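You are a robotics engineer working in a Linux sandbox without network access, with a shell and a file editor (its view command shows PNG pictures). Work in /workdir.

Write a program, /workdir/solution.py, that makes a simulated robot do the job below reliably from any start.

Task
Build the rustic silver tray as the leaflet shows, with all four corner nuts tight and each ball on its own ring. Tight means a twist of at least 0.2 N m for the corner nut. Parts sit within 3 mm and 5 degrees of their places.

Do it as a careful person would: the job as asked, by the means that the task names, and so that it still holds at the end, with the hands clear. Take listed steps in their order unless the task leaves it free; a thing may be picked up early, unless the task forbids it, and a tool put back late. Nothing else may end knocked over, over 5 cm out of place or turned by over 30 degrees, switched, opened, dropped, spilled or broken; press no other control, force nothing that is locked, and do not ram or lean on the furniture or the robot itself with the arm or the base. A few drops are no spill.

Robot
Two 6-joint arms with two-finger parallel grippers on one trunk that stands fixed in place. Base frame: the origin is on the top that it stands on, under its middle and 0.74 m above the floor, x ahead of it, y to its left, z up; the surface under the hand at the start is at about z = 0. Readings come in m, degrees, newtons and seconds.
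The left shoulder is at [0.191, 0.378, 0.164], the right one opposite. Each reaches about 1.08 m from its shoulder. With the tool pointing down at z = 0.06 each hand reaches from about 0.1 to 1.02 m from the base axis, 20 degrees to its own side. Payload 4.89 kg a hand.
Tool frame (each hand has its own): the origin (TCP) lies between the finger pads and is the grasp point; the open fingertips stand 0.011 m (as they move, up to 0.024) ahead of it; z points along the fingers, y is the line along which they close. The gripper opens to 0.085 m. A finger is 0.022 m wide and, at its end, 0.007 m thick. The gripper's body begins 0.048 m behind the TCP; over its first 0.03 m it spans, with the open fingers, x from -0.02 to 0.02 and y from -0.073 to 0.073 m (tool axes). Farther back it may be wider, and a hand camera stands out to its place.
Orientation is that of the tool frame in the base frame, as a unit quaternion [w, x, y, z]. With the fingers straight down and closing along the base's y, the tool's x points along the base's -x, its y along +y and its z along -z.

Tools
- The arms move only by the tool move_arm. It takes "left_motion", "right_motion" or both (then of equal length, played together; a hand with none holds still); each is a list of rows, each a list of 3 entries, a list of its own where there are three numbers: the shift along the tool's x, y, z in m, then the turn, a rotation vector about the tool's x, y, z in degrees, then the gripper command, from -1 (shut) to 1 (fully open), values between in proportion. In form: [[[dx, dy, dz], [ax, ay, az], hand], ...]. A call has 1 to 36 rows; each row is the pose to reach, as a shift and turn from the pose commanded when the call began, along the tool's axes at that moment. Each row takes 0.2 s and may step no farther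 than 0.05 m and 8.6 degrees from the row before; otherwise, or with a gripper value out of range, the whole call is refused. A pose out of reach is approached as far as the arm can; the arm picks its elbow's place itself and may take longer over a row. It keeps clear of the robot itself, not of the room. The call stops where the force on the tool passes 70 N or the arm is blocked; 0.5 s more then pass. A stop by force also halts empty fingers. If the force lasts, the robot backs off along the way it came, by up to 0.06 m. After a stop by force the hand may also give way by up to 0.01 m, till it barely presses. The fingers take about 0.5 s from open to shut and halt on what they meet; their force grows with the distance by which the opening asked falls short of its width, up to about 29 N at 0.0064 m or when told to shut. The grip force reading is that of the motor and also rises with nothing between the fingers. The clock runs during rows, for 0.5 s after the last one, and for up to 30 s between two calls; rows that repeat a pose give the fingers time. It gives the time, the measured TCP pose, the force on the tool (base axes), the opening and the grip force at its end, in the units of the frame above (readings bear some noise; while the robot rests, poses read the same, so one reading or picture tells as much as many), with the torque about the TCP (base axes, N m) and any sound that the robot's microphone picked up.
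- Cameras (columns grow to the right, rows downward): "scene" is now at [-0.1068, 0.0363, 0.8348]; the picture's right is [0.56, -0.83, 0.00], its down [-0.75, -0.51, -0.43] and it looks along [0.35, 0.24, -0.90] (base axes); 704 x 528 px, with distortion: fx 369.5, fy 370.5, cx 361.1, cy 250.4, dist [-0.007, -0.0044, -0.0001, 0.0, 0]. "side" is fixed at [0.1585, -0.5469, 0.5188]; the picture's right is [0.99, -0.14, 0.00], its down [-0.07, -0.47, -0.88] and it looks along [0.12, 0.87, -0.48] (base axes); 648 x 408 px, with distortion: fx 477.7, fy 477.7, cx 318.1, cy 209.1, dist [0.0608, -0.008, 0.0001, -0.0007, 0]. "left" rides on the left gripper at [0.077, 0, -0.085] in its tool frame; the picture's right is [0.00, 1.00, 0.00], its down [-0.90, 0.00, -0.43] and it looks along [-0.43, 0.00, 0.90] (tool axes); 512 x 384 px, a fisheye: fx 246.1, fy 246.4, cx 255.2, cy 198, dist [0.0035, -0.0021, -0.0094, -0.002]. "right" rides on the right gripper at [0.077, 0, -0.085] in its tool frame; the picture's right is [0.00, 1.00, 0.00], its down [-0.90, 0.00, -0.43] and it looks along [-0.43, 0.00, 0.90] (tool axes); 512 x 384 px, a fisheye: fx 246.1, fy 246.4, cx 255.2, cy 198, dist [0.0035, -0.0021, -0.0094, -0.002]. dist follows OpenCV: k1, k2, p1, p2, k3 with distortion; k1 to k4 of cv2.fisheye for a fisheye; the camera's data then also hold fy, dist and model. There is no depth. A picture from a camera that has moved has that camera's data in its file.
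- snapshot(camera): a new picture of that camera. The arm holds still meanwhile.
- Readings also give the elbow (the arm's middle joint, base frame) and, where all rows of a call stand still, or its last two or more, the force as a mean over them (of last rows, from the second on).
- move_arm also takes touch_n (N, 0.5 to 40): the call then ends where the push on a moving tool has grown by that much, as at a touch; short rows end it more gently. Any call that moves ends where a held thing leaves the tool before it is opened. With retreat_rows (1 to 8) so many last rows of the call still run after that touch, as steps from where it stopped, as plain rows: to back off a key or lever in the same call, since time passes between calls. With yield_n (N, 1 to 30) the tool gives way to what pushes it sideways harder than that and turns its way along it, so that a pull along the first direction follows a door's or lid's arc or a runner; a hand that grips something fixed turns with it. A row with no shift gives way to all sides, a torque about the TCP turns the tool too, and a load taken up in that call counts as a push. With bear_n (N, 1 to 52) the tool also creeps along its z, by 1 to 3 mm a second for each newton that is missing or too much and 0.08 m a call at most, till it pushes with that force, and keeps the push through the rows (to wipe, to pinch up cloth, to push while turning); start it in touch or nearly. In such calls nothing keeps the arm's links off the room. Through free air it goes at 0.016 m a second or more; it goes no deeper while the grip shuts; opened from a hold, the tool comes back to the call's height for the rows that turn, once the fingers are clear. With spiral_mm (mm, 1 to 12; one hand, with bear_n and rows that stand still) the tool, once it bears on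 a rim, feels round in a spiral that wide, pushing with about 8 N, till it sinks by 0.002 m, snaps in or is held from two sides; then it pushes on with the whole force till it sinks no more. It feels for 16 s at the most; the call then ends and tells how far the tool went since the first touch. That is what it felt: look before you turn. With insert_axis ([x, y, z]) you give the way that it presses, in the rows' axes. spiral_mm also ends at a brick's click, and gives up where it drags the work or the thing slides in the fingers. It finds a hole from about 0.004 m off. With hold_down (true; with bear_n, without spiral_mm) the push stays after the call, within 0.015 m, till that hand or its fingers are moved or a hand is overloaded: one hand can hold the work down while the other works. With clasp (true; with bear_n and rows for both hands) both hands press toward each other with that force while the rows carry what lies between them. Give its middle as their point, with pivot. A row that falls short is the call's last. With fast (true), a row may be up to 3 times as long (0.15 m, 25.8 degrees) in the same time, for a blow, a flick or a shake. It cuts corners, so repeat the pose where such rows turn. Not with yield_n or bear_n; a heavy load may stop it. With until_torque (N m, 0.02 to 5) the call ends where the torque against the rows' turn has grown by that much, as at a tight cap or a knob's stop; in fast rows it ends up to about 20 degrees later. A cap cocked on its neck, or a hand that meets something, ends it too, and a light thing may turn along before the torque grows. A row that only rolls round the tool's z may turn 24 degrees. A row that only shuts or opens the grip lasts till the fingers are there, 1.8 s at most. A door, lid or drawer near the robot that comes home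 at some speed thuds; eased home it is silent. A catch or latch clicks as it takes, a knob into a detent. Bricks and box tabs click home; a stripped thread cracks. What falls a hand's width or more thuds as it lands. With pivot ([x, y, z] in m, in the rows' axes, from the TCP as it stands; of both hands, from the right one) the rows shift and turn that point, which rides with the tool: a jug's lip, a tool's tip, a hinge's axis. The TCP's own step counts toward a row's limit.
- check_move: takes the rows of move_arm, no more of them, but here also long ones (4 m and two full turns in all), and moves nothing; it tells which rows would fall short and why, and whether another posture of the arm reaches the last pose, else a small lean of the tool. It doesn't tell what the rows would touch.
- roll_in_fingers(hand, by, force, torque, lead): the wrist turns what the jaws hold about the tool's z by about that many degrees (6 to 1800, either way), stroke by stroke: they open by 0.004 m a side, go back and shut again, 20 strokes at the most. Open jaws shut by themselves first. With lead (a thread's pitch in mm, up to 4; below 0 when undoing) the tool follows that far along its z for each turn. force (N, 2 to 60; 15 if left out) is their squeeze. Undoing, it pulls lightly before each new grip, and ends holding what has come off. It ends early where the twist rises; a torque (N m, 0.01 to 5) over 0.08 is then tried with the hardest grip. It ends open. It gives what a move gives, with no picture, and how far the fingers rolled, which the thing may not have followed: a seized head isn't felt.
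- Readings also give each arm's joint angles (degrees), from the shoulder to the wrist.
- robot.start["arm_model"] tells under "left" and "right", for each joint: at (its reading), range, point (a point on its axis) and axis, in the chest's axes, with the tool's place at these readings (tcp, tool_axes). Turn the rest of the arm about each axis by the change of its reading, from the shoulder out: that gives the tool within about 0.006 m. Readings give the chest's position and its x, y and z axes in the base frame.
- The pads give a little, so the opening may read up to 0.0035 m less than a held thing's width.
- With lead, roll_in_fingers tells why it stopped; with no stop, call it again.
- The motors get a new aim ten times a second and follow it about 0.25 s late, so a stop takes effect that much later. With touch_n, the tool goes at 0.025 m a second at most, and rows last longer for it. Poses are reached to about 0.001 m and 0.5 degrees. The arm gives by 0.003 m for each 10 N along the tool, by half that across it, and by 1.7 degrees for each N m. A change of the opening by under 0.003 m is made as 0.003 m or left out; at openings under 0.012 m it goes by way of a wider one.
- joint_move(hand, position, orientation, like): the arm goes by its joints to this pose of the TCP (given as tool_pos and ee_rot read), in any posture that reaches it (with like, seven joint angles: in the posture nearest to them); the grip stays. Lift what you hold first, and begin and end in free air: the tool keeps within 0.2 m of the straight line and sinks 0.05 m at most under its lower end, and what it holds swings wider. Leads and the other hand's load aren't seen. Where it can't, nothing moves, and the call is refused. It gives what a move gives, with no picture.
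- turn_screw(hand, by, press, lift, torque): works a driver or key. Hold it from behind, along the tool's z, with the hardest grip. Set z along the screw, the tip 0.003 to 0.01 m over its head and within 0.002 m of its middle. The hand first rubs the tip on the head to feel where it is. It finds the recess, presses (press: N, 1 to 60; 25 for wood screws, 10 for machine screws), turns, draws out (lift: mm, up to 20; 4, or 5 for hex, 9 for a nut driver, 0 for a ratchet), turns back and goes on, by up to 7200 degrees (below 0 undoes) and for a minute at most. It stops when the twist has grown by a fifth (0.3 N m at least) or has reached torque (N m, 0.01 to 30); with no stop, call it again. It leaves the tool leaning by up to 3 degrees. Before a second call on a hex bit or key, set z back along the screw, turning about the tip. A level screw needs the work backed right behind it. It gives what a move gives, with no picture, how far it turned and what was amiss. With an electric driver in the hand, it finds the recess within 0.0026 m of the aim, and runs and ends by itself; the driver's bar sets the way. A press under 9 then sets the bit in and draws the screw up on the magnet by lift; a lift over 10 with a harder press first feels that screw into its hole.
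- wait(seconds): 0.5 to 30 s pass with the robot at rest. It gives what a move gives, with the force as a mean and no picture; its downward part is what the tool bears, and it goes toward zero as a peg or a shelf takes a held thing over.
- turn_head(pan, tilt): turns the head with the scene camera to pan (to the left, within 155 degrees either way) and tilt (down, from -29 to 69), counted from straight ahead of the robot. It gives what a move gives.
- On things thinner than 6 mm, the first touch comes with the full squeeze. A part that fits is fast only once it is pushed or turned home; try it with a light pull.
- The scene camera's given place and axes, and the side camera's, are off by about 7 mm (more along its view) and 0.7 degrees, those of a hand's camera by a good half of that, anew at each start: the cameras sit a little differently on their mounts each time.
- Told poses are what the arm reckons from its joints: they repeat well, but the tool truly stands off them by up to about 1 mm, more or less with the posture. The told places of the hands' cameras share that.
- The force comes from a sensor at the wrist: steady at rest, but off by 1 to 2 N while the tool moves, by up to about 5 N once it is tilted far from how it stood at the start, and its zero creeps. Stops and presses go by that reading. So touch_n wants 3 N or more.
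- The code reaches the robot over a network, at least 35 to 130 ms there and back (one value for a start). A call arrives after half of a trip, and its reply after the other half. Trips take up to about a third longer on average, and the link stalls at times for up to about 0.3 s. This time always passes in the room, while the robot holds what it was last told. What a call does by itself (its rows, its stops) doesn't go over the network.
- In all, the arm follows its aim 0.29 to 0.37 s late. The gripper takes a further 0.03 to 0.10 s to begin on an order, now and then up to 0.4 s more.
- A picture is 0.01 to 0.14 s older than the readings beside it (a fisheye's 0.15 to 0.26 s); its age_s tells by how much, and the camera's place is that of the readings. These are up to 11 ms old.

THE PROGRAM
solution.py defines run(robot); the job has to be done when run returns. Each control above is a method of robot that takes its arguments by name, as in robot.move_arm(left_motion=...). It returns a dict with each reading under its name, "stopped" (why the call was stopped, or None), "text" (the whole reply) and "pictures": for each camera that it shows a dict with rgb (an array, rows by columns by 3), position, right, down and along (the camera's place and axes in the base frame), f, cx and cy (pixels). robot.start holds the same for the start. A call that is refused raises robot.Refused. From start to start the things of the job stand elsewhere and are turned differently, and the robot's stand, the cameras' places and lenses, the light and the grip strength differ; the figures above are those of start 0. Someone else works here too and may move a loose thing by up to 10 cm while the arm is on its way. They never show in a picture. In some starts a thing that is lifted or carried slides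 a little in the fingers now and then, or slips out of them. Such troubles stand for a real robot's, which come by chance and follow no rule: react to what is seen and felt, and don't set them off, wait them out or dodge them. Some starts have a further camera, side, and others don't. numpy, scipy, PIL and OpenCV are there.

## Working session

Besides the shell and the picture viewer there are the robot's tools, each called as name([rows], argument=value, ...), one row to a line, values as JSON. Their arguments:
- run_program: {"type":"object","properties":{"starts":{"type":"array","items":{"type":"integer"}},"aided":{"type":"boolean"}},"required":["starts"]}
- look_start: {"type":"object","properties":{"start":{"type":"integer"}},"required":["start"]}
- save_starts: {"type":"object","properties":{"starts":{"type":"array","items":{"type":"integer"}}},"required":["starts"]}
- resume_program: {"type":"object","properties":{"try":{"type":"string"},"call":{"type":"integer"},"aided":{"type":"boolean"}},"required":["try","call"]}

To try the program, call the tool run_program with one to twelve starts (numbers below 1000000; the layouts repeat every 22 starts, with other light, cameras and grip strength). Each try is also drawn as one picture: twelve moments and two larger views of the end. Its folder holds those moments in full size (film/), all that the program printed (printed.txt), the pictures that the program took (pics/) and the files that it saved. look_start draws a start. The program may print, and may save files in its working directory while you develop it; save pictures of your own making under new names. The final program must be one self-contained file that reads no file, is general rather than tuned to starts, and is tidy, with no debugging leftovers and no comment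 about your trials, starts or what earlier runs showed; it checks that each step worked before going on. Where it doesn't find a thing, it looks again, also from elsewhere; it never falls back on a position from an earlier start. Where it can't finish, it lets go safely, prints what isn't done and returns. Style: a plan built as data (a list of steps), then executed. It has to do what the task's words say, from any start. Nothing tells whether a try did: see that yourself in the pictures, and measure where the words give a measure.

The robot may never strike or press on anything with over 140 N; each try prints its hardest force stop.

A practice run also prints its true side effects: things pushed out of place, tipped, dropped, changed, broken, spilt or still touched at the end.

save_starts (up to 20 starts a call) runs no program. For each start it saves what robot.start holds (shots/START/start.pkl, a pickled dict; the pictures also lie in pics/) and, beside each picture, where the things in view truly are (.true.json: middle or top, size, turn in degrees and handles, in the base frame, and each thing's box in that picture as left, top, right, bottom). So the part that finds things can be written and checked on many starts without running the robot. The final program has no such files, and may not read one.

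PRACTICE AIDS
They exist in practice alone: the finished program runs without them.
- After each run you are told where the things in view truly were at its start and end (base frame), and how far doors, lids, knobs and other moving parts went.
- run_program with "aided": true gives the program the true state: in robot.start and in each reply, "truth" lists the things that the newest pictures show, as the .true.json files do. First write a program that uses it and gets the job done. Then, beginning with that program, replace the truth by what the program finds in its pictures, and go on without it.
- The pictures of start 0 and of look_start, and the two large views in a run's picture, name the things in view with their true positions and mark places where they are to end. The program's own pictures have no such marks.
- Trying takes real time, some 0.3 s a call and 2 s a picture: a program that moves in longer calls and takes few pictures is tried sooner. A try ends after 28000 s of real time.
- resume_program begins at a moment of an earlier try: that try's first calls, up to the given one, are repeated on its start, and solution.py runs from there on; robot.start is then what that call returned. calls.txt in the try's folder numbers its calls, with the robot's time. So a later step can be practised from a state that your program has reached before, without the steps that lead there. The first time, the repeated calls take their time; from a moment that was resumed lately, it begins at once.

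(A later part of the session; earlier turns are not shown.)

```bash
cd /workdir && cat src/5_bench.py src/7_plan.py
```

```text
# ---------------------------------------------------------------- what is on the bench

KIT = {LONG_SLAT: 4, SHORT_SLAT: 2, HANDLE: 2, NUT: 4, RING: 4,
       WHITE_BALL: 1, LARGE_BALL: 1, SMALL_BALL: 1, GOLD_BALL: 1}
BARE_PEGS = tuple(Thing(PEG, shift(*peg, FLOOR.height)) for peg in PEGS)
MAP_CELL, MAP_CORNER = 0.004, np.array([0.0, -1.0])
HOVER_HEIGHT = 0.15
MOUNT_SPREAD = [0.003, 0.003, 0.005, 0.4, 0.4, 0.4]


class Bench:
    """Finds the tray and the loose parts, and keeps track of them."""

    def __init__(self, robot):
        readings = dict(robot.start)
        self.arms = [Arm(robot, hand, readings) for hand in SIDES]
        self.tray = None
        self.mounted = []
        self.loose = []
        self.refuted = []
        self.free_map = None
        self.back = 0.7
        self.ends = (-1.0, 1.0)

    def use(self, arm):
        for other in self.arms:
            if other is not arm:
                other.park()
        return arm

    def built(self):
        """The parts on the tray, in the base frame."""
        return [thing.moved(self.tray.pose) for thing in self.mounted]

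    def mount(self, thing):
        """Notes a part as built in."""
        self.loose = [other for other in self.loose if not (other.kind is thing.kind and misfit(other, thing.pose) < 0.01)]
        self.set_mounted(self.mounted + [thing.moved(inverse(self.tray.pose))])

    def set_mounted(self, things):
        """With parts on it, the tray is seen by the topmost thing on each peg."""
        marks = [max((other for other in [peg, *things] if apart(other.pose, peg.pose) < 0.01),
                     key=lambda other: other.pose[2, 3]) for peg in BARE_PEGS]
        self.mounted, self.tray = things, replace(self.tray, kind=TRAY, marks=tuple(marks))

    def known(self, kind):
        """The loose parts of a kind, upright or not."""
        return [thing for thing in self.loose if kind in (thing.kind, thing.kind.upright)]

    def missing(self, kind):
        return KIT[kind] > len(self.known(kind)) + sum(thing.kind is kind for thing in self.mounted)

    def on_tray(self, thing):
        over = abs(apply(inverse(self.tray.pose) @ thing.pose, spine(thing.kind))[:, :2])
        return (over < [FLOOR.length / 2 + 0.01, FLOOR.width / 2 + 0.01]).all(axis=1).any()

    def obstacles(self, but=None, signs=False):
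        """All known things but one, the leaflet, and if asked the signs behind the mats."""
        extra = [(shift(self.back + 0.025) @ turn(y=31) @ shift(0.05, 0, 0.15), [0.05, 2, 0.16], 0.0)]
        if signs:
            extra.append((shift(self.back + 0.01), [0.01, 2, 0.04], 0.0))
        return Obstacles([self.tray, *self.built(), *(thing for thing in self.loose if thing is not but)], extra)

    def overview(self, arm, pose):
        self.use(arm).opening = FULL_GAP
        arm.travel(arm.raised(pose, pose[2, 3]), pose[2, 3])
        return arm.look()

    def plausible(self, thing, view):
        """Whether a sighting can be a loose part: it lies on the bench, and is neither a print nor a built part."""
        x, y, z = thing.pose[:3, 3]
        if x > self.back + 0.1 or not self.ends[0] < y < self.ends[1] or not -0.006 < z < 0.1:
            return False
        if self.mounted and Obstacles(self.built()).distance(apply(thing.pose, spine(thing.kind))) < 0.003:
            return False
        return thing.kind.length > 0.1 or view.stands_out(thing) or (bool(self.mounted) and self.on_tray(thing))

    def note(self, things, view):
        """Adds what was seen in a view to the known loose parts, and returns it."""
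        seen = distinct(thing for thing in things if self.plausible(thing, view))
        older = [thing for thing in self.loose
                 if not any(thing.kind.colour == new.kind.colour and overlap(thing, new) for new in seen)]
        self.loose = distinct(older + seen)
        return seen

    def scan(self, view, kinds, radius):
        """Notes the parts of these kinds that lie on the bench under a view."""
        view = view.without(self.built()) if self.mounted else view
        return self.note([thing for kind in kinds for thing in detect(view, Thing(kind, shift(*view.tool[:2, 3], MAT_TOP)), radius)
                          if not any(thing.kind is other.kind and overlap(thing, other) for other in self.refuted)], view)

    def survey(self):
        """Looks along the bench from its middle outward, and calibrates both hand cameras on the floor."""
        views, floors = [], []
        for arm in self.arms:
            for aside in (0.1, 0.3, 0.5, 0.7):
                view = self.overview(arm, shift(0.335, aside * arm.side, 0.3) @ DOWN)
                views.append(view)
                floors += detect(view, Thing(FLOOR, shift(*view.tool[:2, 3]), marks=BARE_PEGS), 0.2)
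        if not floors:
            raise Trouble('the floor is not in sight')
        self.tray = distinct(floors)[0]
        for arm in sorted(self.arms, key=lambda arm: -np.linalg.norm(arm.base - self.tray.pose[:2, 3])):
            self.calibrate(arm)
        seen = [thing for view in views for thing in self.scan(view, KIT, 0.23)]
        ends = [abs(thing.pose[0, 0]) * LONG_SLAT.length / 2 + thing.pose[0, 3] for thing in seen if thing.kind is LONG_SLAT]
        if not ends:
            raise Trouble('no long slat is in sight')
        self.back = np.median(ends) + 0.012
        self.map_bench(views)
        seen = distinct(thing for thing in seen
                        if thing.pose[0, 3] < self.back + 0.01 and self.ends[0] < thing.pose[1, 3] < self.ends[1])
        self.loose = [thing for kind, count in KIT.items() for thing in [t for t in seen if t.kind is kind][:count]]

    def views_of_tray(self, arm):
        """Tool poses from which an arm sees the whole tray, from three sides."""
        out = self.tray.pose[:2, 3] - arm.base
        point = arm.base + unit(out) * np.clip(np.linalg.norm(out), 0.3, 0.76)
        over = shift(*point) @ turn(z=np.degrees(np.arctan2(out[1], out[0])))
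        return [over @ shift(0, y, z) @ turn(z=yaw) @ DOWN
                for y, z, yaw in ((0.06, 0.2, 0), (0, 0.15, 100), (0, 0.15, -100), (-0.06, 0.2, 0))]

    def calibrate(self, arm):
        """Finds how a hand's camera really sits: where the floor is the same in views from all sides."""
        views = []
        for pose in self.views_of_tray(arm):
            self.use(arm).travel(pose, 0.16)
            views.append(arm.look())
        seen = detect(views[0], self.tray, 0.15)
        if not seen:
            raise Trouble('the floor is no longer where it was')
        spread = [0.01, 0.01, 0, 0, 0, 3]
        floor = fit(seen[0], views, spread, (10, 6, 4, 2, 2), MOUNT_SPREAD)
        floor = fit(replace(floor, pose=level(floor.pose)), views, spread, (4, 2, 2), MOUNT_SPREAD)
        if min(view.match(floor) for view in views) < 0.7:
            arm.mount[:] = 0
            raise Trouble(f'the {arm.hand} camera\'s views of the floor disagree')
        self.tray = floor

    def track(self, views):
        """Updates the tray's pose from views of it, the newest last. Returns whether they show it."""
        def refined(tray, views):
            walls = [thing.moved(tray.pose) for thing in self.mounted if thing.kind.shape in ('slat', 'nut')]
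            return fit(replace(tray, pose=level(tray.pose)), [view.without(walls) for view in views], lying_spread(TRAY))

        tray = refined(self.tray, views)
        if tray.score < 0.6:
            tries = [refined(guess, views[-1:]) for guess in detect(views[-1], self.tray, 0.15)[:3]]
            tray = max([tray, *(found for found in tries if found.score > max(0.6, tray.score + 0.15))],
                       key=lambda found: found.score)
        if sure(tray):
            self.tray = tray
        return sure(tray)

    def find_tray(self, arm):
        """Looks at the tray from above, from more sides if need be. Returns the view that shows it."""
        for pose in self.views_of_tray(arm):
            self.use(arm).travel(pose, 0.3 if arm.held else 0.2)
            view = arm.look().without([arm.load()] if arm.held else [])
            if self.track([view]):
                return view
        raise Trouble('the tray is not in sight')

    def look_twice(self, arm, point, yaw=0, height=0.23):
        """Views of a spot from two sides."""
        out = point - arm.base
        point = arm.base + unit(out) * np.clip(np.linalg.norm(out) + 0.03, 0.31, 0.74)
        over = shift(*point, height) @ turn(z=arm.heading(point) + yaw)
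        self.use(arm).opening = FULL_GAP
        views = []
        for side in (1, -1):
            arm.travel(arm.raised(over @ shift(0.03 * side, 0.06 * side) @ DOWN, height))
            views.append(arm.look())
        return views

    def look_round(self, arm, kind, point):
        """Looks for a missing part round a spot, however it may lie there."""
        for yaw in (0, 90):
            views = self.look_twice(arm, point, yaw)
            self.note([thing for other in look_alikes(kind) for thing in detect_anywhere(views, other, point, 0.16)], views[0])
            if not self.missing(kind):
                return

    def search(self, kind):
        """Looks over the tray and then over the whole bench, till all parts of a kind are accounted for."""
        middle = self.tray.pose[:2, 3]
        if self.mounted:
            self.look_round(min(self.arms, key=lambda arm: np.linalg.norm(arm.base - middle)), kind, middle)
        for x, height, yaw in [(0.3, 0.28, 0), (0.2, 0.22, 90), (0.42, 0.22, 0)]:
            for arm in sorted(self.arms, key=lambda arm: -arm.tool[0, 3]):
                for y in np.arange(0.02, abs(self.ends[arm.side > 0]), 0.65 * height) * arm.side:
                    pose = shift(x, y, height) @ turn(z=np.copysign(yaw, y - arm.base[1])) @ DOWN
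                    if self.missing(kind) and arm.leeway(pose) > 0:
                        self.scan(self.overview(arm, pose), look_alikes(kind), 0.9 * height)
        if self.missing(kind):
            self.refuted = []

    def map_bench(self, views):
        """Notes for each cell of the bench its distance from anything that is neither bare bench nor the floor."""
        cells = np.moveaxis(np.indices((160, 500)), 0, -1) * MAP_CELL + MAP_CORNER
        ground = np.dstack([cells, np.full(cells.shape[:2], MAT_TOP / 2)])
        on_floor = abs(apply(inverse(self.tray.pose), ground)[..., :2])
        free = (on_floor < [FLOOR.length / 2 + 0.006, FLOOR.width / 2 + 0.006]).all(axis=2)
        for view in views:
            pixels = view.project(ground)
            near = abs(ground[..., 1] - view.tool[1, 3]) < 0.22
            free |= near & view.shows(pixels) & is_colour(sample(view.tones, pixels), 'bench')
        free &= ground[..., 0] < self.back + 0.028
        free = cv2.morphologyEx(free.astype(np.uint8), cv2.MORPH_CLOSE, np.ones((4, 4), np.uint8))
        self.free_map = cv2.distanceTransform(free, cv2.DIST_L2, 5) * MAP_CELL
        bare = ground[self.free_map > 0.015][:, 1]
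        self.ends = (min(bare.min(), 0.0) - 0.04, max(bare.max(), 0.0) + 0.04)

    def margin(self, kind, poses):
        """How much free bench there is round a part at each of these poses."""
        grid = [(x * kind.length / 2, y * kind.width / 2, 0, 1) for x in np.linspace(-1, 1, 15) for y in np.linspace(-1, 1, 9)]
        x, y = np.moveaxis((poses[..., :2, :] @ np.transpose(grid) - MAP_CORNER[:, None]) / MAP_CELL, -2, 0)
        return ndimage.map_coordinates(self.free_map, [x, y], order=1).min(axis=-1)


def look_alikes(kind):
    """The kind, with those that might be taken for it, both upright and toppled."""
    kinds = [other for other in KIT if other.colour == kind.colour and (other.length > 0.1) == (kind.length > 0.1)]
    return kinds + [TOPPLED[other] for other in kinds if other in TOPPLED]


def spine(kind):
    """Points through the middle of a part."""
    reach = max(0.0, kind.length / 2 - 0.02)
    return np.linspace([-reach, 0, kind.height / 2], [reach, 0, kind.height / 2], 25)


def anchors(kind):
    """The points of a part that have to meet the tray: a slat's holes, or the middle."""
    return [(*hole, 0) for hole in holes(kind)] if kind.shape == 'slat' else [(0, 0, 0)]


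def misfit(thing, place):
    """How far, on the level, a part is from a place, whichever way round it lies."""
    points = apply(thing.pose, anchors(thing.kind))[:, :2]
    wanted = apply(place, anchors(thing.kind))[:, :2]
    return min(np.linalg.norm(points - order, axis=1).max() for order in (wanted, wanted[::-1]))


# ---------------------------------------------------------------- the plan

@dataclass
class Step:
    """One step of the job: a skill of the builder, with the kind of part and its place on the floor."""
    title: str
    skill: str
    arguments: tuple = ()


def make_plan():
    plan = [Step('find the parts', 'survey'), Step('lay the floor within reach', 'position_floor')]
    x, y = POSTS[0]
    for layer, kind in enumerate([LONG_SLAT, SHORT_SLAT, LONG_SLAT, HANDLE], 1):
        for count, side in enumerate((1, -1), 1):
            place = shift(0, side * y) if kind is LONG_SLAT else shift(side * x) @ turn(z=90)
            plan.append(Step(f'layer {layer}: {kind.name} {count}', 'stack', (kind, shift(z=layer * FLOOR.height) @ place)))
    for count, post in enumerate(POSTS, 1):
        plan.append(Step(f'cap nut {count}', 'fasten', (NUT, shift(*post, 5 * FLOOR.height))))
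    for count, peg in enumerate(PEGS, 1):
        plan.append(Step(f'ring {count}', 'seat', (RING, shift(*peg, FLOOR.height))))
    balls = []
    for kind, peg in zip([WHITE_BALL, LARGE_BALL, SMALL_BALL, GOLD_BALL], PEGS):
        radius = kind.width / 2
        sunk = radius - np.sqrt(radius ** 2 - RING_BORE ** 2)
        balls.append((kind, shift(*peg, FLOOR.height + RING.height - sunk)))
    plan += [Step(kind.name, 'seat', (kind, place)) for kind, place in balls]
    plan += [Step(f'check the {kind.name}', 'check', (kind, place)) for kind, place in balls]
    return plan


ATTEMPTS = 8


def carry_out(builder, step):
    """Tries a step, and again after clearing up whatever went wrong. Returns whether it was done."""
    builder.route = None
    for arm in builder.arms:
        arm.mishaps.clear()
    for attempt in range(ATTEMPTS):
        try:
            if attempt:
                builder.recover()
            getattr(builder, step.skill)(*step.arguments)
            print('done:', step.title)
            return True
        except Trouble as trouble:
            print(f'{step.title}: {trouble}')
    return False


def run(robot):
    builder, plan = Builder(robot), make_plan()
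    for index, step in enumerate(plan):
        if not carry_out(builder, step):
            print('not done:', '; '.join(left.title for left in plan[index:]))
            return
    print('the tray is built')
```

```bash
cd /workdir && cat src/6_skills.py
```

```text
# ---------------------------------------------------------------- handling the parts

LINE_UP_HEIGHT = POST_TOP + 0.006
TOLERANCE = {'slat': 0.0007, 'nut': 0.0005, 'ring': 0.0006, 'ball': 0.002}
THREAD_PITCH, STROKE_GAP = 0.00125, 0.034
SNUG_TORQUE, TIGHT_TORQUE, AIMED_TORQUE = 0.14, 0.2, 0.26
NUT_GRIP = next(grips(NUT))[1]


class Builder(Bench):
    """The skills that the plan's steps call on."""

    def __init__(self, robot):
        super().__init__(robot)
        self.vacated = []
        self.route = None

    def post_strain(self, floors):
        """The cost of working on the four posts of a floor at each of these poses."""
        posts = (floors @ np.array([(*post, 0, 1) for post in POSTS]).T)[..., :2, :]
        out = np.array([np.linalg.norm(posts - arm.base[:, None], axis=-2) for arm in self.arms])
        costs = np.interp(out, [0.229, 0.233, 0.28, 0.5, 0.55, 0.888, 0.892], [10, 1.5, 0, 0, 4, 5, 12]).min(axis=0)
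        return (costs + np.interp(out.min(axis=0), [SHOULDER_SWEEP, SHOULDER_SWEEP + 0.01], [100, 0])).sum(axis=-1)

    def floor_path(self):
        """The poses by which the floor slides and turns over bare bench to where its posts are easiest to reach."""
        steps = np.arange(-16, 17)
        slides = np.array([[shift(x, y) for y in 0.01 * steps] for x in 0.01 * steps])
        poses = slides[:, :, None] @ np.array([self.tray.pose @ turn(z=yaw) for yaw in 6.5 * steps])
        room = self.margin(FLOOR, poses)
        toll = 4 * np.maximum(0.02 - room, 0) + 2 * (room < 0.003)
        lengths = 0.03 * np.linalg.norm(np.indices((3, 3, 3)) - 1, axis=0)
        effort = np.full(room.shape, 1e6)
        effort[16, 16, 16] = 0
        for _ in range(80):
            effort = np.minimum(effort, ndimage.grey_erosion(effort, structure=-lengths, mode='nearest') + toll)
        cost = effort + self.post_strain(poses) + 60 * np.maximum(0.026 - room, 0) + 10 * (room < 0.01) + 0.8 * (effort > 0)
        cells = [np.array(np.unravel_index(cost.argmin(), cost.shape))]
        effort = np.pad(effort, 1, constant_values=1e6)
        while (cells[-1] != 16).any():
            x, y, yaw = cells[-1]
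            around = effort[x:x + 3, y:y + 3, yaw:yaw + 3] + np.where(lengths > 0, lengths, 1e6)
            cells.append(cells[-1] + np.unravel_index(around.argmin(), around.shape) - 1)
        return [poses[tuple(cell)] for cell in reversed(cells)]

    def slide_floor(self, path):
        """Takes the floor by a middle peg along the path, as far as one grip allows."""
        obstacles, gap, options = self.obstacles(), PEG.width + 0.012, []
        for arm, peg, spin in itertools.product(self.arms, BARE_PEGS[1:3], spins(PEG)):
            grip = peg.pose @ spin @ shift(z=finger_reach(gap)) @ DOWN
            way = list(itertools.takewhile(lambda tool: arm.leeway(tool) > 0.002, (floor @ grip for floor in path)))
            if len(way) > 1:
                cost = strain(arm, way[0], gap, obstacles) + self.blindness(way[0]) + apart(way[-1], shift(*arm.base))
                options.append((cost - len(way), arm, grip, len(way)))
        if not options:
            raise Trouble('no peg of the floor is within reach')
        _, arm, grip, count = min(options, key=lambda option: option[0])
        self.use(arm).opening = gap
        arm.travel(arm.raised(path[0] @ grip, HOVER_HEIGHT))
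        if self.track([arm.look()]) and np.linalg.norm(self.tray.pose[:2] - path[0][:2], axis=0).max() < 0.02:
            arm.settle(shift(z=0.012) @ self.tray.pose @ grip, 0.001)
            arm.lower(shift(z=-0.004) @ self.tray.pose @ grip)
            arm.set_opening(0.0)
            if abs(arm.gap - PEG.width) < 0.004:
                grip = inverse(self.tray.pose) @ shift(z=0.0005) @ arm.tool
                way = [floor @ grip for floor in path[1:count]]
                arm.play([pose for ends in zip([arm.tool, *way], way) for pose in line(*ends, 0.008)], touch_n=15)
                self.tray = replace(self.tray, pose=level(arm.tool @ inverse(grip)))
            arm.set_opening(gap)
            arm.go(arm.raised(arm.tool, HOVER_HEIGHT))
        self.find_tray(arm)

    def position_floor(self):
        """Moves the floor to where every post is within reach and clear of the arms' shoulders."""
        for _ in range(4):
            path = self.floor_path()
            if len(path) == 1:
                break
            self.slide_floor(path)
        if self.post_strain(self.tray.pose) >= 100:
            raise Trouble('the floor still lies too near an arm')

    def blindness(self, tool):
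        """The cost of the pegs that the camera would not see from above this tool pose."""
        x, y, _ = apply(inverse(tool) @ self.tray.pose, [peg.pose[:3, 3] for peg in BARE_PEGS]).T
        return 0.25 * np.sum((x < -0.06) | (x > 0.135) | (abs(y) > 0.2))

    def route_to_tray(self, thing, place):
        at_goal = self.obstacles(thing)

        def drawback(arm, tool):
            if thing.kind is not NUT:
                return self.blindness(tool)
            first, last = stroke_range(arm, tool, at_goal) if tilt_of(tool) < 1 else (0, 0)
            return self.blindness(tool) + (200 / (last - first) + 0.005 * abs(first + last) if last - first > 40 else np.inf)

        goals = landings(thing.kind, self.tray.pose @ place)
        return best_route(self.arms, thing, goals, self.obstacles(thing, signs=True), at_goal, drawback)

    def free_spots(self, kind):
        """Poses for a part to be set down: where others of its kind lay, and on bare bench from the middle outward."""
        obstacles = self.obstacles(signs=True)
        grid = [shift(x, y) for y in sorted(np.arange(-0.5, 0.501, 0.025), key=abs) for x in (0.32, 0.38, 0.26)]
        bare = [spot for spot in grid if self.margin(kind, spot) > 0.025 and apart(spot, self.tray.pose) > 0.2 + kind.length / 2]
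        vacated = [level(thing.pose, thing.pose[2, 3]) for thing in self.vacated if thing.kind is kind]
        return [spot for spot in vacated + bare if obstacles.distance(apply(spot, spine(kind))) > kind.width / 2 + 0.015]

    def route_to_bench(self, things, kind, place):
        """The way for one of these things to a spot from which, upright, it can go on to its place; or None."""
        spots = (spot for spot in self.free_spots(kind) if cost_of(self.route_to_tray(Thing(kind, spot), place)) < 8)
        routes = []
        for spot in itertools.islice(spots, 8):
            for thing in things:
                obstacles = self.obstacles(thing, signs=True)
                routes.append(best_route(self.arms, thing, landings(thing.kind, spot), obstacles, obstacles,
                                         lambda arm, tool: 0.1 * tilt_of(tool)))
            if min(map(cost_of, routes)) < 9:
                break
        return min(routes, key=cost_of, default=None)

    def choose(self, kind, place):
        """The route for the next part of a kind, and whether it leads straight to the place.

        A part that has fallen on the tray or on other parts goes first.
        """
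        if not self.known(kind):
            self.search(kind)
        in_the_way = [thing for thing in self.known(kind) if self.on_tray(thing) or thing.pose[2, 3] > 0.016]
        for things in filter(None, (in_the_way, self.known(kind))):
            routes = [self.route_to_tray(thing, place) for thing in things if thing.kind is kind]
            if any(routes):
                return min(filter(None, routes), key=lambda route: route.cost - 2 * route.thing.score), True
            route = self.route_to_bench(things, kind, place)
            if route:
                return route, False
        things = self.known(kind)
        self.loose = [thing for thing in self.loose if thing not in things]
        raise Trouble(f'no arm can bring the {kind.name} to its place' if things else f'no loose {kind.name} is in sight')

    def examine(self, route):
        """Looks at a route's thing from aside and from above. Returns whether it lies as the route expects."""
        arm, expected, tool = self.use(route.arm), route.thing, route.taking()
        arm.opening = min(opening_to_take(expected.kind) + 0.02, FULL_GAP)
        height = max(HOVER_HEIGHT, tool[2, 3] + 0.1)
        above = arm.raised(tool, height)
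        asides = [arm.raised(above @ shift(x, y), height) for x in (-0.05, 0.0) for y in (0.06, -0.06)]
        aside = max(asides, key=lambda pose: min(arm.leeway(pose), 0.005))
        arm.travel(aside)
        views = [arm.look()]
        arm.go(above)
        views.append(arm.look())
        self.loose.remove(expected)
        thing = measure(expected, views)
        if not (sure(thing) and all(view.has_colours(thing) for view in views)):
            self.refuted.append(expected)
            self.look_round(arm, expected.kind.upright or expected.kind, expected.pose[:2, 3])
            return False
        self.loose.append(thing)
        route.thing = thing
        change = untwist(inverse(expected.pose) @ thing.pose)
        return np.linalg.norm(change[:3]) < 0.006 and np.linalg.norm(change[3:]) < 5

    def grasp(self, route):
        """Takes a route's thing and lifts it."""
        arm, thing, tool = route.arm, route.thing, route.taking()
        arm.opening = opening_to_take(thing.kind)
        arm.settle(shift(z=thing.kind.height + 0.008) @ tool, 0.0007)
        if arm.lower(tool):
            if arm.tool[2, 3] > tool[2, 3] + 0.005:
                raise Trouble(f'the fingers met something on the way down to the {thing.kind.name}')
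            arm.go(shift(z=0.001) @ arm.tool)
        arm.set_opening(0.0)
        if abs(arm.gap - thing.kind.width) > 0.004:
            raise Trouble(f'the fingers missed the {thing.kind.name}')
        self.loose.remove(thing)
        if not self.on_tray(thing) and thing.pose[2, 3] < 0.013 and tilt_of(thing.pose) < 3:
            self.vacated.append(thing)
        arm.held = Thing(thing.kind, inverse(route.grip) @ shift(z=tool[2, 3] - arm.tool[2, 3]))
        arm.go(arm.raised(arm.tool, max(0.085, arm.tool[2, 3] + 0.04) + 0.05 * self.on_tray(thing)))
        self.inspect(arm)

    def inspect(self, arm):
        """Checks that the part is still held, and measures how it lies in the fingers. Returns the view past it."""
        kind = arm.held.kind
        if arm.gap < kind.width - 0.004:
            raise Trouble(f'the {kind.name} slipped out of the fingers')
        view = arm.look()
        thing = arm.load()
        if kind.upright is None:
            if not thing.score:
                thing = fit(thing, [view], [0.003, 0.001, 0, 0, 0, 0 if is_round(kind) else 0.2])
            slid = fit(thing, [view], [0.004, 0, 0.004 * is_round(kind), 0, 0, 0], (10, 6, 4, 2, 2))
            if np.linalg.norm(slid.pose[:3, 3] - thing.pose[:3, 3]) > 0.0015 and slid.score > view.match(thing) + 0.08:
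                thing = slid
        arm.held = thing.moved(inverse(view.tool))
        return view.without([thing])

    def carry(self, arm, goal):
        """Takes the held part to a pose of the tool, no higher than the things on the way require."""
        obstacles, load = self.obstacles(), apply(arm.held.pose, spine(arm.held.kind))
        points = np.vstack([load, hand_points(arm.held.kind.width)])

        def clear(tool):
            return (obstacles.distance(apply(tool, points)) > 0.02 and obstacles.distance(apply(tool, load)) > 0.035
                    and (arm.held.kind.length < 0.1 or arm.room(tool, apply(tool, load)) > 0))

        heights = (height for height in (0.13, 0.16, 0.2) if all(map(clear, arm.swing(goal, height)[::3])))
        arm.travel(goal, next(heights, 0.3))

    def line_up(self, arm, place):
        """Brings the held part over its place, just above the height of the posts, as the camera sees both."""
        kind = arm.held.kind

        def goal(height=LINE_UP_HEIGHT):
            return shift(z=height - place[2, 3]) @ self.tray.pose @ place @ inverse(arm.held.pose)

        overhead = 0.125 if any(thing.kind is HANDLE for thing in self.mounted) else 0.1
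        self.carry(arm, arm.raised(goal(), goal(overhead)[2, 3]))
        views = [self.inspect(arm)]
        if not self.track(views):
            views = [self.find_tray(arm)]
        if apart(arm.tool, goal()) > 0.005:
            self.carry(arm, arm.raised(goal(), goal(overhead)[2, 3]))
        for _ in range(4):
            if arm.leeway(goal()) < -0.005:
                raise Trouble(f'the place of the {kind.name} is out of reach')
            arm.settle(goal(), TOLERANCE[kind.shape], apply(arm.held.pose, anchors(kind)))
            if not self.track(views + [self.inspect(arm)]):
                raise Trouble('the tray has moved')
            if misfit(arm.load(), self.tray.pose @ place) < 1.2 * TOLERANCE[kind.shape]:
                break

    def let_go(self, arm):
        """Opens the fingers and rises. Returns the part as it was left."""
        thing = arm.load()
        arm.set_opening(opening_to_leave(thing.kind))
        arm.held = None
        if thing.kind.upright:
            arm.go(arm.tool @ shift(z=-0.04))
        arm.go(arm.raised(arm.tool, HOVER_HEIGHT + 0.02))
        return thing

    def set_down(self, arm, goal):
        """Leaves the held part on the bench, in this pose."""
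        kind = arm.held.kind
        tool = off_the_bench(goal @ inverse(arm.held.pose), opening_to_leave(kind), 0.0)
        self.carry(arm, shift(z=0.03) @ tool)
        arm.lower(shift(z=-0.006) @ tool)
        thing = self.let_go(arm)
        if kind.upright:
            self.look_round(arm, kind.upright, goal[:2, 3])
        else:
            self.loose.append(replace(thing, score=0.9))

    def put_aside(self, arm):
        """Sets the held part down at the handiest free spot."""
        kind, grip, obstacles = arm.held.kind, inverse(arm.held.pose), self.obstacles(signs=True)
        goals = [goal for spot in self.free_spots(kind.upright or kind) for goal in landings(kind, spot)]
        if not goals:
            raise Trouble(f'there is no room to set the {kind.name} down')
        self.set_down(arm, min(goals, key=lambda goal: strain(arm, goal @ grip, opening_to_leave(kind), obstacles)
                               + apart(goal, arm.tool) + 0.002 * abs(wrap(yaw_of(goal @ grip) - yaw_of(arm.tool)))))

    def bring(self, kind, place):
        """Gets a part of the kind lined up over the place. Returns the arm that holds it, and the place as turned for it."""
        for _ in range(8):
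            route, direct = self.choose(kind, place)
            turned = inverse(self.tray.pose) @ route.goal
            if self.examine(route):
                self.grasp(route)
                if direct:
                    self.route = replace(route, goal=turned)
                    self.line_up(route.arm, turned)
                    return route.arm, turned
                self.set_down(route.arm, route.goal)
        raise Trouble(f'the {kind.name} is never where it was last seen')

    def above(self, arm, place):
        """How far the held part is above its place."""
        return arm.load().pose[2, 3] - place[2, 3]

    def press_home(self, arm, place, within):
        """Lowers the held part, feeling for the way where it is held up. Returns whether it came this near its place."""
        for _ in range(3):
            arm.lower(shift(z=-self.above(arm, place) - 0.003) @ arm.tool)
            if self.above(arm, place) < within:
                return True
            arm.feel_round()
        return self.above(arm, place) < within

    def sighted(self, arm, kind, place):
        """Looks at a place from two sides. If a part sits there, notes it as built in. Returns whether it does."""
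        views = self.look_twice(arm, (self.tray.pose @ place)[:2, 3], height=0.2)
        if not self.track([view.without([Thing(kind, self.tray.pose @ place)]) for view in views]):
            self.find_tray(arm)
        expected = self.tray.pose @ place
        thing = fit(Thing(kind, expected), views, [0.003, 0.003, 0.003, 0, 0, 0] if is_round(kind) else [0.002, 0.002, 0.003, 0, 2, 1])
        heights = apply(thing.pose, anchors(kind))[:, 2] - expected[2, 3]
        seen = thing.score > 0.4 and any(view.has_colours(thing) for view in views)
        if not seen or misfit(thing, expected) > 0.004 or abs(heights).max() > 0.005:
            return False
        self.mount(Thing(kind, shift(*thing.pose[:2, 3], expected[2, 3]) if is_round(kind) else expected))
        return True

    def confirm(self, arm, kind, place):
        """Checks by sight that the part just let go sits at its place, and notes it as built in."""
        view = arm.look()
        if is_round(kind) and self.track([view.without([Thing(kind, self.tray.pose @ place)])]):
            thing = fit(Thing(kind, self.tray.pose @ place), [view], [0.003, 0.003, 0, 0, 0, 0])
            if sure(thing) and view.has_colours(thing) and misfit(thing, self.tray.pose @ place) < 0.003:
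                return self.mount(thing)
        if not self.sighted(arm, kind, place):
            raise Trouble(f'the {kind.name} does not sit at its place')

    def arrived(self, kind, place):
        """Whether a part sits at its place although the last attempt to bring it there ended in trouble."""
        return self.route is not None and self.sighted(self.route.arm, kind, place)

    def slip_on(self, arm, place):
        """Works the held slat over its posts' tips and shoulders. Returns whether it got down to its place."""
        arm.lower(shift(z=POST_SHOULDER + 0.003 - arm.load().pose[2, 3]) @ arm.tool)
        for _ in range(3):
            arm.feel_round()
            if arm.gap < LONG_SLAT.width - 0.004:
                raise Trouble(f'the {arm.held.kind.name} slipped out of the fingers')
            if arm.load().pose[2, 3] < POST_SHOULDER - 0.002:
                arm.lower(shift(z=-self.above(arm, place) - 0.003) @ arm.tool, 6)
            if self.above(arm, place) < 0.006:
                return True
        return False

    def stack(self, kind, place):
        """Slips a slat or a handle over two posts."""
        if self.arrived(kind, place):
            return
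        arm, place = self.bring(kind, place)
        if not self.slip_on(arm, place):
            arm.go(arm.raised(arm.tool, 0.125))
            self.line_up(arm, place)
            if not self.slip_on(arm, place):
                raise Trouble(f'the {kind.name} does not go over the posts')
        self.let_go(arm)
        self.confirm(arm, kind, place)

    def seat(self, kind, place):
        """Sets a ring round its peg, or a ball on its ring."""
        if self.arrived(kind, place):
            return
        arm, place = self.bring(kind, place)
        ready = shift(z=0.012 - self.above(arm, place)) @ arm.tool
        arm.go(ready)
        arm.settle(ready, TOLERANCE[kind.shape], apply(arm.held.pose, anchors(kind)))
        if kind is RING:
            self.press_home(arm, place, 0.002)
        else:
            arm.lower(shift(z=-0.022) @ ready)
        self.let_go(arm)
        self.confirm(arm, kind, place)

    def check(self, kind, place):
        """Looks at a ball once more, and puts it back if it has left its ring."""
        arm = max(self.arms, key=lambda arm: arm.tool[0, 3])
        self.set_mounted([thing for thing in self.mounted if thing.kind is not kind])
        if not self.sighted(arm, kind, place):
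            self.seat(kind, place)

    def regain_nut(self):
        """Feels for a nut on the post of the last attempt. Returns whether the fingers now hold one there."""
        arm, tool = self.use(self.route.arm), self.tray.pose @ self.route.goal @ NUT_GRIP
        arm.opening = opening_to_take(NUT)
        arm.travel(arm.raised(tool, HOVER_HEIGHT))
        self.track([arm.look()])
        tool = self.tray.pose @ self.route.goal @ NUT_GRIP
        arm.settle(shift(z=0.035) @ tool, 0.0007)
        if not arm.lower(tool):
            arm.set_opening(0.0)
            if abs(arm.gap - NUT.width) < 0.002:
                arm.held = Thing(NUT, inverse(NUT_GRIP))
                return True
            arm.set_opening(opening_to_take(NUT))
        arm.go(arm.raised(arm.tool, HOVER_HEIGHT))
        return False

    def fasten(self, kind, place):
        """Sets a cap nut on a post and screws it tight."""
        if self.route is None or not self.regain_nut():
            if not self.press_home(*self.bring(kind, place), 0.0092):
                raise Trouble('the cap nut does not go onto the post')
        arm, place = self.route.arm, self.route.goal
        try:
            self.screw(arm, place)
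        finally:
            self.let_go(arm)
        self.mount(Thing(kind, self.tray.pose @ place))

    def screw(self, arm, place):
        """Turns the held nut down its post, stroke by stroke, till the torque measured at rest shows it tight."""
        seated = self.tray.pose @ place @ NUT_GRIP
        first, last = stroke_range(arm, seated, self.obstacles())
        seated[:2, 3] = arm.load().pose[:2, 3]
        start = seated @ turn(z=first)
        arm.go(shift(z=arm.tool[2, 3] - start[2, 3]) @ start)

        def regrip():
            back = helix(arm.tool, wrap(yaw_of(arm.tool) - yaw_of(start) + 90) - 90, 23)
            arm.play([arm.tool, *back, start, start, start], [STROKE_GAP] * (len(back) + 3) + [0.0])
            if arm.gap < NUT.width - 0.004:
                raise Trouble('the cap nut came off the post')

        turned = 0
        while not arm.play(helix(arm.tool, last - first, 23), until_torque=SNUG_TORQUE):
            turned += last - first
            if turned > 9 * 360:
                raise Trouble('the cap nut does not take the thread')
            regrip()
        self.tighten(arm, regrip, last - first)

    def tighten(self, arm, regrip, stroke):
        torques = []
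        for _ in range(2):
            arm.set_opening(STROKE_GAP)
            zero = arm.torque
            regrip()
            for pose in helix(arm.tool, min(50, stroke), 5):
                arm.play([pose])
                torques.append(arm.torque - zero)
                if torques[-1] > AIMED_TORQUE:
                    return
            if max(torques) > TIGHT_TORQUE + 0.01:
                return
        raise Trouble('the cap nut does not get tight')

    def recover(self):
        """Lifts both hands clear, sets down whatever is held, and looks for what fell."""
        for arm in self.arms:
            arm.mishaps += [arm.aim] * (arm.aim is not None)
            fallen = None
            if arm.held and arm.gap < arm.held.kind.width - 0.004:
                fallen, arm.held = arm.load(), None
            elif arm.held is None and arm.tool[2, 3] < 0.13:
                arm.set_opening(min(FULL_GAP, max(arm.opening, arm.gap + 0.008)))
            arm.go(arm.raised(arm.tool, max(HOVER_HEIGHT, arm.tool[2, 3])))
            if arm.held:
                self.put_aside(arm)
            if fallen:
                kind = fallen.kind.upright or fallen.kind
                self.look_round(arm, kind, fallen.pose[:2, 3])
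                if self.missing(kind):
                    self.search(kind)


def cost_of(route):
    return route.cost if route else np.inf


def stroke_range(arm, tool, obstacles):
    """How far the open fingers can roll backward and forward from this pose on a post."""
    def free(angle):
        rolled = tool @ turn(z=angle)
        return arm.leeway(rolled) > 0.001 and obstacles.distance(apply(rolled, hand_points(STROKE_GAP))) > 0.002

    return [max(itertools.takewhile(free, range(0, 91 * sense, 10 * sense)), key=abs, default=0) for sense in (-1, 1)]


def helix(tool, angle, pace):
    """The poses by which a hand rolls so far, following a nut along its thread."""
    angles = np.linspace(0, angle, int(abs(angle) / pace) + 2)[1:]
    return [tool @ shift(z=THREAD_PITCH * angle / 360) @ turn(z=angle) for angle in angles]
```

```bash
cd /workdir && cat devrun.py st.sh lg.sh ed.py build.py vv.py off.py exp1.py; ls runs | tail -30
```

```text
"""dev wrapper: tracing, state snapshots for resume"""
import sys,pickle,glob,time,traceback,os
import prog as P
from prog import *
np.set_printoptions(precision=2,suppress=True,linewidth=200)
class Proxy:
    def __init__(s,r): s.r=r;s.n=0;s.start=r.start;s.Refused=r.Refused;s.truth=None
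    def __getattr__(s,k):
        if k.startswith('__'): raise AttributeError(k)
        f=getattr(s.r,k)
        def g(*a,**kw):
            s.n+=1;r=f(*a,**kw)
            if k=='snapshot': s.truth=r.get('truth');s.truth=s.truth.get('things') if isinstance(s.truth,dict) else s.truth
            if k=='move_arm' and not {'until_torque','touch_n','bear_n'}&set(kw) and len(list(kw.values())[0])==1 and sys._getframe(2).f_code.co_name=='tighten': log('  twist',r[list(kw)[0][:-7]+'_moment'])
            if 'sound' in r['text'] or 'hear' in r['text']: log('  SOUND',[l for l in r['text'].split('\n') if 'sound' in l or 'hear' in l])
            if 'until_torque' in kw and r['stopped']: log('  torque stop',kw['until_torque'],r['stopped'][:60],r['left_moment'],r['right_moment'])
            elif r['stopped'] and 'as was asked' not in r['stopped']: log('  STOP',r['stopped'][:150])
            return r
        return g
    def __getstate__(s): return {'n':s.n}
LOG=[];RB=[None];FITS=[]
def log(*a): LOG.append(f'[{RB[0].n}] '+' '.join(map(str,a)))
def ps(p): return f"({p[0,3]*1e3:.1f},{p[1,3]*1e3:.1f},{p[2,3]*1e3:.1f} y{yaw_of(p):.2f} t{tilt_of(p):.1f})"
def tw(p): return untwist(p)*[1e3,1e3,1e3,1,1,1]
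def truth(a):
    T=[t for t in (RB[0].truth or []) if 'centre' in t]
    c=apply(a.load().pose,[0,0,a.held.kind.height/2 if a.held.kind is not HANDLE else .022])
    t=min(T,key=lambda t:np.linalg.norm(t['centre']-c),default=None)
    if t is None or np.linalg.norm(t['centre']-c)>.03: return ''
    return 'TRUE-est %s tilt %s'%(np.round((t['centre']-c)@a.tool[:3,:3]*1e3,1),t.get('tilt'))
def wrapm(cls,name,fn):
    old=getattr(cls,name)
    def new(self,*a,**k):
        r=old(self,*a,**k);fn(self,r,*a,**k);return r
    setattr(cls,name,new)
def looked(s,v): v.call=RB[0].n
wrapm(Arm,'look',looked)
_fit=P.fit
def fit2(thing,views,spread,*a,**k):
    r=_fit(thing,views,spread,*a,**k)
    if sys._getframe(1).f_code.co_name not in('detect','detect_anywhere') and sys._getframe(3).f_code.co_name!='detect_anywhere':
        for v in views: FITS.append((v.call,v.mount.copy(),v.tool,np.packbits(v.clear),r.kind.name,r.pose,r.score,[(m.kind.name,m.pose) for m in r.marks],sys._getframe(1).f_code.co_name))
    return r
P.fit=fit2
wrapm(Bench,'survey',lambda s,r:log('survey back %.3f'%s.back,np.round(s.ends,2),ps(s.tray.pose),'\n'+'\n'.join(f'   {k.name}: '+' '.join(f'{ps(t.pose)}{t.score:.2f}' for t in s.loose if t.kind is k) for k in KIT)))
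wrapm(Bench,'calibrate',lambda s,r,a:log('calib',a.hand,a.mount*[1e3,1e3,1e3,1,1,1],ps(s.tray.pose),'%.2f'%s.tray.score))
wrapm(Bench,'track',lambda s,r,v,*a:log('  track',r,len(v),ps(s.tray.pose),'%.2f'%s.tray.score))
wrapm(Bench,'note',lambda s,r,*a:s.free_map is not None and log('  note',' '.join(f'{t.kind.name}{ps(t.pose)}{t.score:.2f}' for t in r)))
wrapm(Builder,'sighted',lambda s,r,*a:log('  sighted',r,'z %.1f'%(FITS[-1][5][2,3]*1e3),'t%.1f'%tilt_of(FITS[-1][5]),'%.2f'%FITS[-1][6]))
wrapm(Builder,'regain_nut',lambda s,r:log('  regain',r))
_tr=Arm.travel
def trv(s,g,h=.2):
    if s.held: log('  carry',h)
    _tr(s,g,h)
Arm.travel=trv
wrapm(Builder,'floor_path',lambda s,r:log('path',len(r),ps(r[0]),ps(r[-1]),'strain %.2f -> %.2f'%(s.post_strain(r[0]),s.post_strain(r[-1]))))
wrapm(Builder,'choose',lambda s,r,k,p:log('choose',k.name,r[0].arm.hand,'cost %.2f'%r[0].cost,ps(r[0].thing.pose),'tool',ps(r[0].taking()),'->' if r[1] else 'RELAY '+r[0].thing.kind.name,ps(r[0].goal@r[0].grip)))
wrapm(Builder,'examine',lambda s,r,ro:log('  examine',r,ps(ro.thing.pose),'%.2f'%ro.thing.score))
wrapm(Builder,'inspect',lambda s,r,a:log('  held',tw(a.held.pose@turn(x=180)),'%.2f'%a.held.score,'gap',a.gap,truth(a)))
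wrapm(Builder,'press_home',lambda s,r,a,p,w:log('  pressed',r,'%.1f'%(s.above(a,p)*1e3),'misfit %.2f'%(1e3*_mis(a.load(),s.tray.pose@p))))
wrapm(Arm,'lower',lambda s,r,g,*a:r and log('  touch',ps(s.tool),'dz %.1f'%(1e3*(s.tool[2,3]-g[2,3]))))
def hz(a): return 'held z %.1f'%(1e3*(a.tool@a.held.pose)[2,3]) if a.held else ''
def ft(a): return f"grip {a.readings[a.hand+'_gripper_force']} F{np.array(a.readings[a.hand+'_wrist_force'])} M{np.array(a.readings[a.hand+'_moment'])} gap {a.gap}"
wrapm(Arm,'feel_round',lambda s,r,*a:log('  bear',hz(s),ft(s)))
wrapm(Builder,'slip_on',lambda s,r,a,p:log('  slip_on',r,hz(a),ft(a)))
wrapm(Builder,'screw',lambda s,r,a,p:log('  screwed',hz(a),ft(a)))
_mis=P.misfit
def mis(t,p):
    r=_mis(t,p)
    if sys._getframe(1).f_code.co_name in('line_up','confirm','sighted'): log('  misfit %.2f'%(r*1e3),sys._getframe(1).f_code.co_name,'%.2f'%t.score,tw(inverse(p)@t.pose))
    return r
P.misfit=mis
KINDS={k.name:k for k in [*vars(P).values(),*TOPPLED.values()] if isinstance(k,Kind)}
P.Kind.__reduce__=lambda k:(kind_named,(k.name,))
def kind_named(n): return KINDS[n]
def go(robot,resume=None,stop=None,hook=None):
    rb=RB[0]=Proxy(robot);plan=make_plan();first=0
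    P.print=lambda *a:(log('##',*a),(isinstance(a[0],str) and ': ' in a[0]) and print(rb.n,a[0][:60]))
    if resume:
        first=resume[1];b=pickle.load(open(glob.glob(f'/workdir/runs/{resume[0]}*/state{first}.pkl')[0],'rb'));rb.n=b.arms[0].robot.n
        for a in b.arms: a.robot=rb
        b.arms[0].readings.update({k:v for k,v in robot.start.items() if k in b.arms[0].readings})
    else: b=Builder(rb)
    t0=time.time()
    try:
        if hook: hook(b)
        for i,st in list(enumerate(plan))[first:stop]:
            log('== step',i,st.title,'clock',b.arms[0].readings['clock'],'real %.0f'%(time.time()-t0))
            if not carry_out(b,st): print('FAILED at',i,st.title);break
            b.arms[0].readings.pop('pictures',None)
            pickle.dump(b,open(f'state{i+1}.pkl','wb'))
    except Exception: print(traceback.format_exc()[-1500:])
    finally:
        print('real %.0f'%(time.time()-t0));open('log.txt','w').write('\n'.join(LOG));pickle.dump(FITS,open('fits.pkl','wb'))
#!/bin/bash
# st.sh "args of devrun.go"
cd /workdir; python3 build.py
printf 'import sys; sys.path.insert(0,"/workdir")\nimport devrun\ndef run(robot): devrun.go(robot,%s)\n' "$1" > solution.py
#!/bin/bash
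# lg.sh RUN [from-regex]
sed -n "/${2:-.}/,\$p" /workdir/runs/$1*/log.txt | grep -v "track True" | sed 's/stopped in row.*(\(left\|right\) hand)[^[]*//; s/stopped in row [0-9]* //' | cut -c1-${3:-165}
def sub(f,a,b):
    s=open('/workdir/src/'+f).read();assert s.count(a)==1,(f,a,s.count(a));open('/workdir/src/'+f,'w').write(s.replace(a,b))
def between(f,a,b,new):
    """replace from the start of a up to (not including) b"""
    s=open('/workdir/src/'+f).read();assert s.count(a)==1,(f,a,s.count(a));i=s.index(a);j=s.index(b,i+1) if b else len(s);open('/workdir/src/'+f,'w').write(s[:i]+new+s[j:])
import glob,sys
txt=''.join(open(f).read() for f in sorted(glob.glob('/workdir/src/[0-9]_*.py')))
open('/workdir/prog.py','w').write(txt)
if len(sys.argv)>1: open('/workdir/solution.py','w').write(txt)
"""vv.py cols width RUN:call[:crop] ... draws logged fits (crop = x0,y0,x1,y1); suffix r on call = raw"""
import sys,pickle
from off import *
import devrun
def picfile(run,call):
    sn=[int(l.split()[0]) for l in open(run+'/calls.txt') if 'snapshot' in l];fs=pics(run[5:])
    return dict(zip(sn[::-1],fs[::-1]))[call]
def load(run,call):
    F=pickle.load(open(run+'/fits.pkl','rb'))
    fs=[f for f in F if f[0]==call]
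    p=loadpic(picfile(run,call))
    if not fs: return mkview(picfile(run,call)),[]
    v=View(p,fs[-1][2],0.022,fs[-1][1]);v.clear=np.unpackbits(fs[-1][3])[:v.clear.size].reshape(v.clear.shape)
    K=devrun.KINDS;th={}
    for f in fs: th.setdefault((f[4],f[8]),Thing(K[f[4]],f[5],f[6],tuple(Thing(K[n],q) for n,q in f[7])))
    return v,list(th.values())
def rundir(s):
    a,b=s.split('.');return f'runs/{int(a):03d}_start{b}'
if __name__=='__main__':
    ims=[];lab=[]
    for a in sys.argv[3:]:
        a=a.split(':');raw=a[1].endswith('r');v,th=load(rundir(a[0]),int(a[1].rstrip('r')))
        crop=eval(a[2]) if len(a)>2 else None;k=4 if crop else 2
        im=draw(v,[] if raw else th,k,mask=not raw)
        if crop: im=im[crop[1]*k:crop[3]*k,crop[0]*k:crop[2]*k]
        ims.append(im);lab.append(a[0]+':'+a[1])
    montage(ims,'v/m1.png',int(sys.argv[1]),int(sys.argv[2]),lab)
"""offline helpers"""
import json,glob,cv2,numpy as np
from prog import *
import prog as P
from dev import loadpic
from montage import montage
np.set_printoptions(precision=2,suppress=True,linewidth=200)
c,s=np.cos(np.radians(25.57)),np.sin(np.radians(25.57))
CAM=np.eye(4);CAM[:3,:3]=np.array([[0,1,0],[-c,0,-s],[-s,0,c]]).T;CAM[:3,3]=[.077,0,-.085]
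def mkview(f,gap=0.085,mount=None):
    p=loadpic(f);T=np.eye(4);T[:3,:3]=np.array([p['right'],p['down'],p['along']]).T;T[:3,3]=p['position']
    return View(p,T@inverse(CAM),gap,np.zeros(6) if mount is None else mount)
def pics(run): return [f for f in sorted(glob.glob(f'runs/{run}/pics/*.png'),key=lambda f:int(f.split('/')[-1].split('_')[0])) if '/000_' not in f]
def draw(v,things,k=2,mask=True,label=True):
    im=cv2.resize(v.lens['rgb'][...,::-1],None,fx=k,fy=k,interpolation=cv2.INTER_CUBIC)
    if mask:
        cs,_=cv2.findContours(cv2.resize(v.clear,None,fx=k,fy=k,interpolation=0),cv2.RETR_LIST,cv2.CHAIN_APPROX_SIMPLE);cv2.drawContours(im,cs,-1,(255,128,0),1)
    for t in things:
        for p,_,_ in v.outline(t):
            for u in (v.project(apply(t.pose,p))+.5)*k-.5: cv2.circle(im,(int(round(u[0])),int(round(u[1]))),1 if k>2 else 0,(0,0,255),-1)
        u=v.project(t.pose[:3,3])*k
        if label: cv2.putText(im,f'{t.kind.name[:5]} {t.score:.2f}',(int(u[0])-25,int(u[1])),0,0.4,(0,255,0),1)
    return im
ALL=[FLOOR,LONG_SLAT,SHORT_SLAT,HANDLE,NUT,RING,WHITE_BALL,LARGE_BALL,SMALL_BALL,GOLD_BALL]
import devrun
from devrun import *
def snug(self,arm,place):
    rise = self.above(arm, place)
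    seated = self.tray.pose @ place @ NUT_GRIP
    first, last = stroke_range(arm, seated, self.obstacles())
    seated = shift(*arm.load().pose[:2, 3], arm.tool[2, 3] - rise) @ shift(*-seated[:3, 3]) @ seated @ turn(z=first)
    arm.go(shift(z=rise) @ seated)
    turned = 0
    def regrip(off=0):
        start = shift(z=max(0.0, rise - THREAD_PITCH * turned / 360)) @ seated@turn(z=off)
        back = helix(arm.tool, wrap(yaw_of(arm.tool) - yaw_of(start) + 90) - 90, 23)
        arm.play([arm.tool, *back, start, start, start], [STROKE_GAP] * (len(back) + 3) + [0.0])
    while not arm.play(helix(arm.tool, last - first, 23), until_torque=0.08):
        turned += last - first
        regrip()
    print('turned',turned,first,last,'call',RB[0].n)
    return regrip
def sweep(arm,angle,pace,zero):
    out=[];y0=yaw_of(arm.tool)
    for pose in helix(arm.tool,angle,pace):
        arm.play([pose]);out.append('%.0f:%.2f'%(wrap(y0-yaw_of(arm.tool)),arm.torque-zero))
    print(' '.join(out),'grip',arm.readings[arm.hand+'_gripper_force'])
def screw(self,arm,place):
    regrip=snug(self,arm,place)
    arm.set_opening(STROKE_GAP);zero=arm.torque;regrip(20)
    pickle.dump(self,open('state99.pkl','wb'));print('state99 call',RB[0].n)
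    sweep(arm,45,3,zero)
    sweep(arm,-60,3,zero)
    sweep(arm,60,3,zero)
Builder.screw=screw
019_start16
020_start16
021_start16
022_start7
023_start3
023_start7
024_start0
024_start10
024_start17
024_start3
024_start7
024_start8
025_start17
025_start22
025_start23
025_start25
025_start26
025_start3
025_start39
025_start61
026_start7
027_start17
028_start0
028_start10
028_start17
028_start23
028_start3
028_start61
028_start7
028_start8
```

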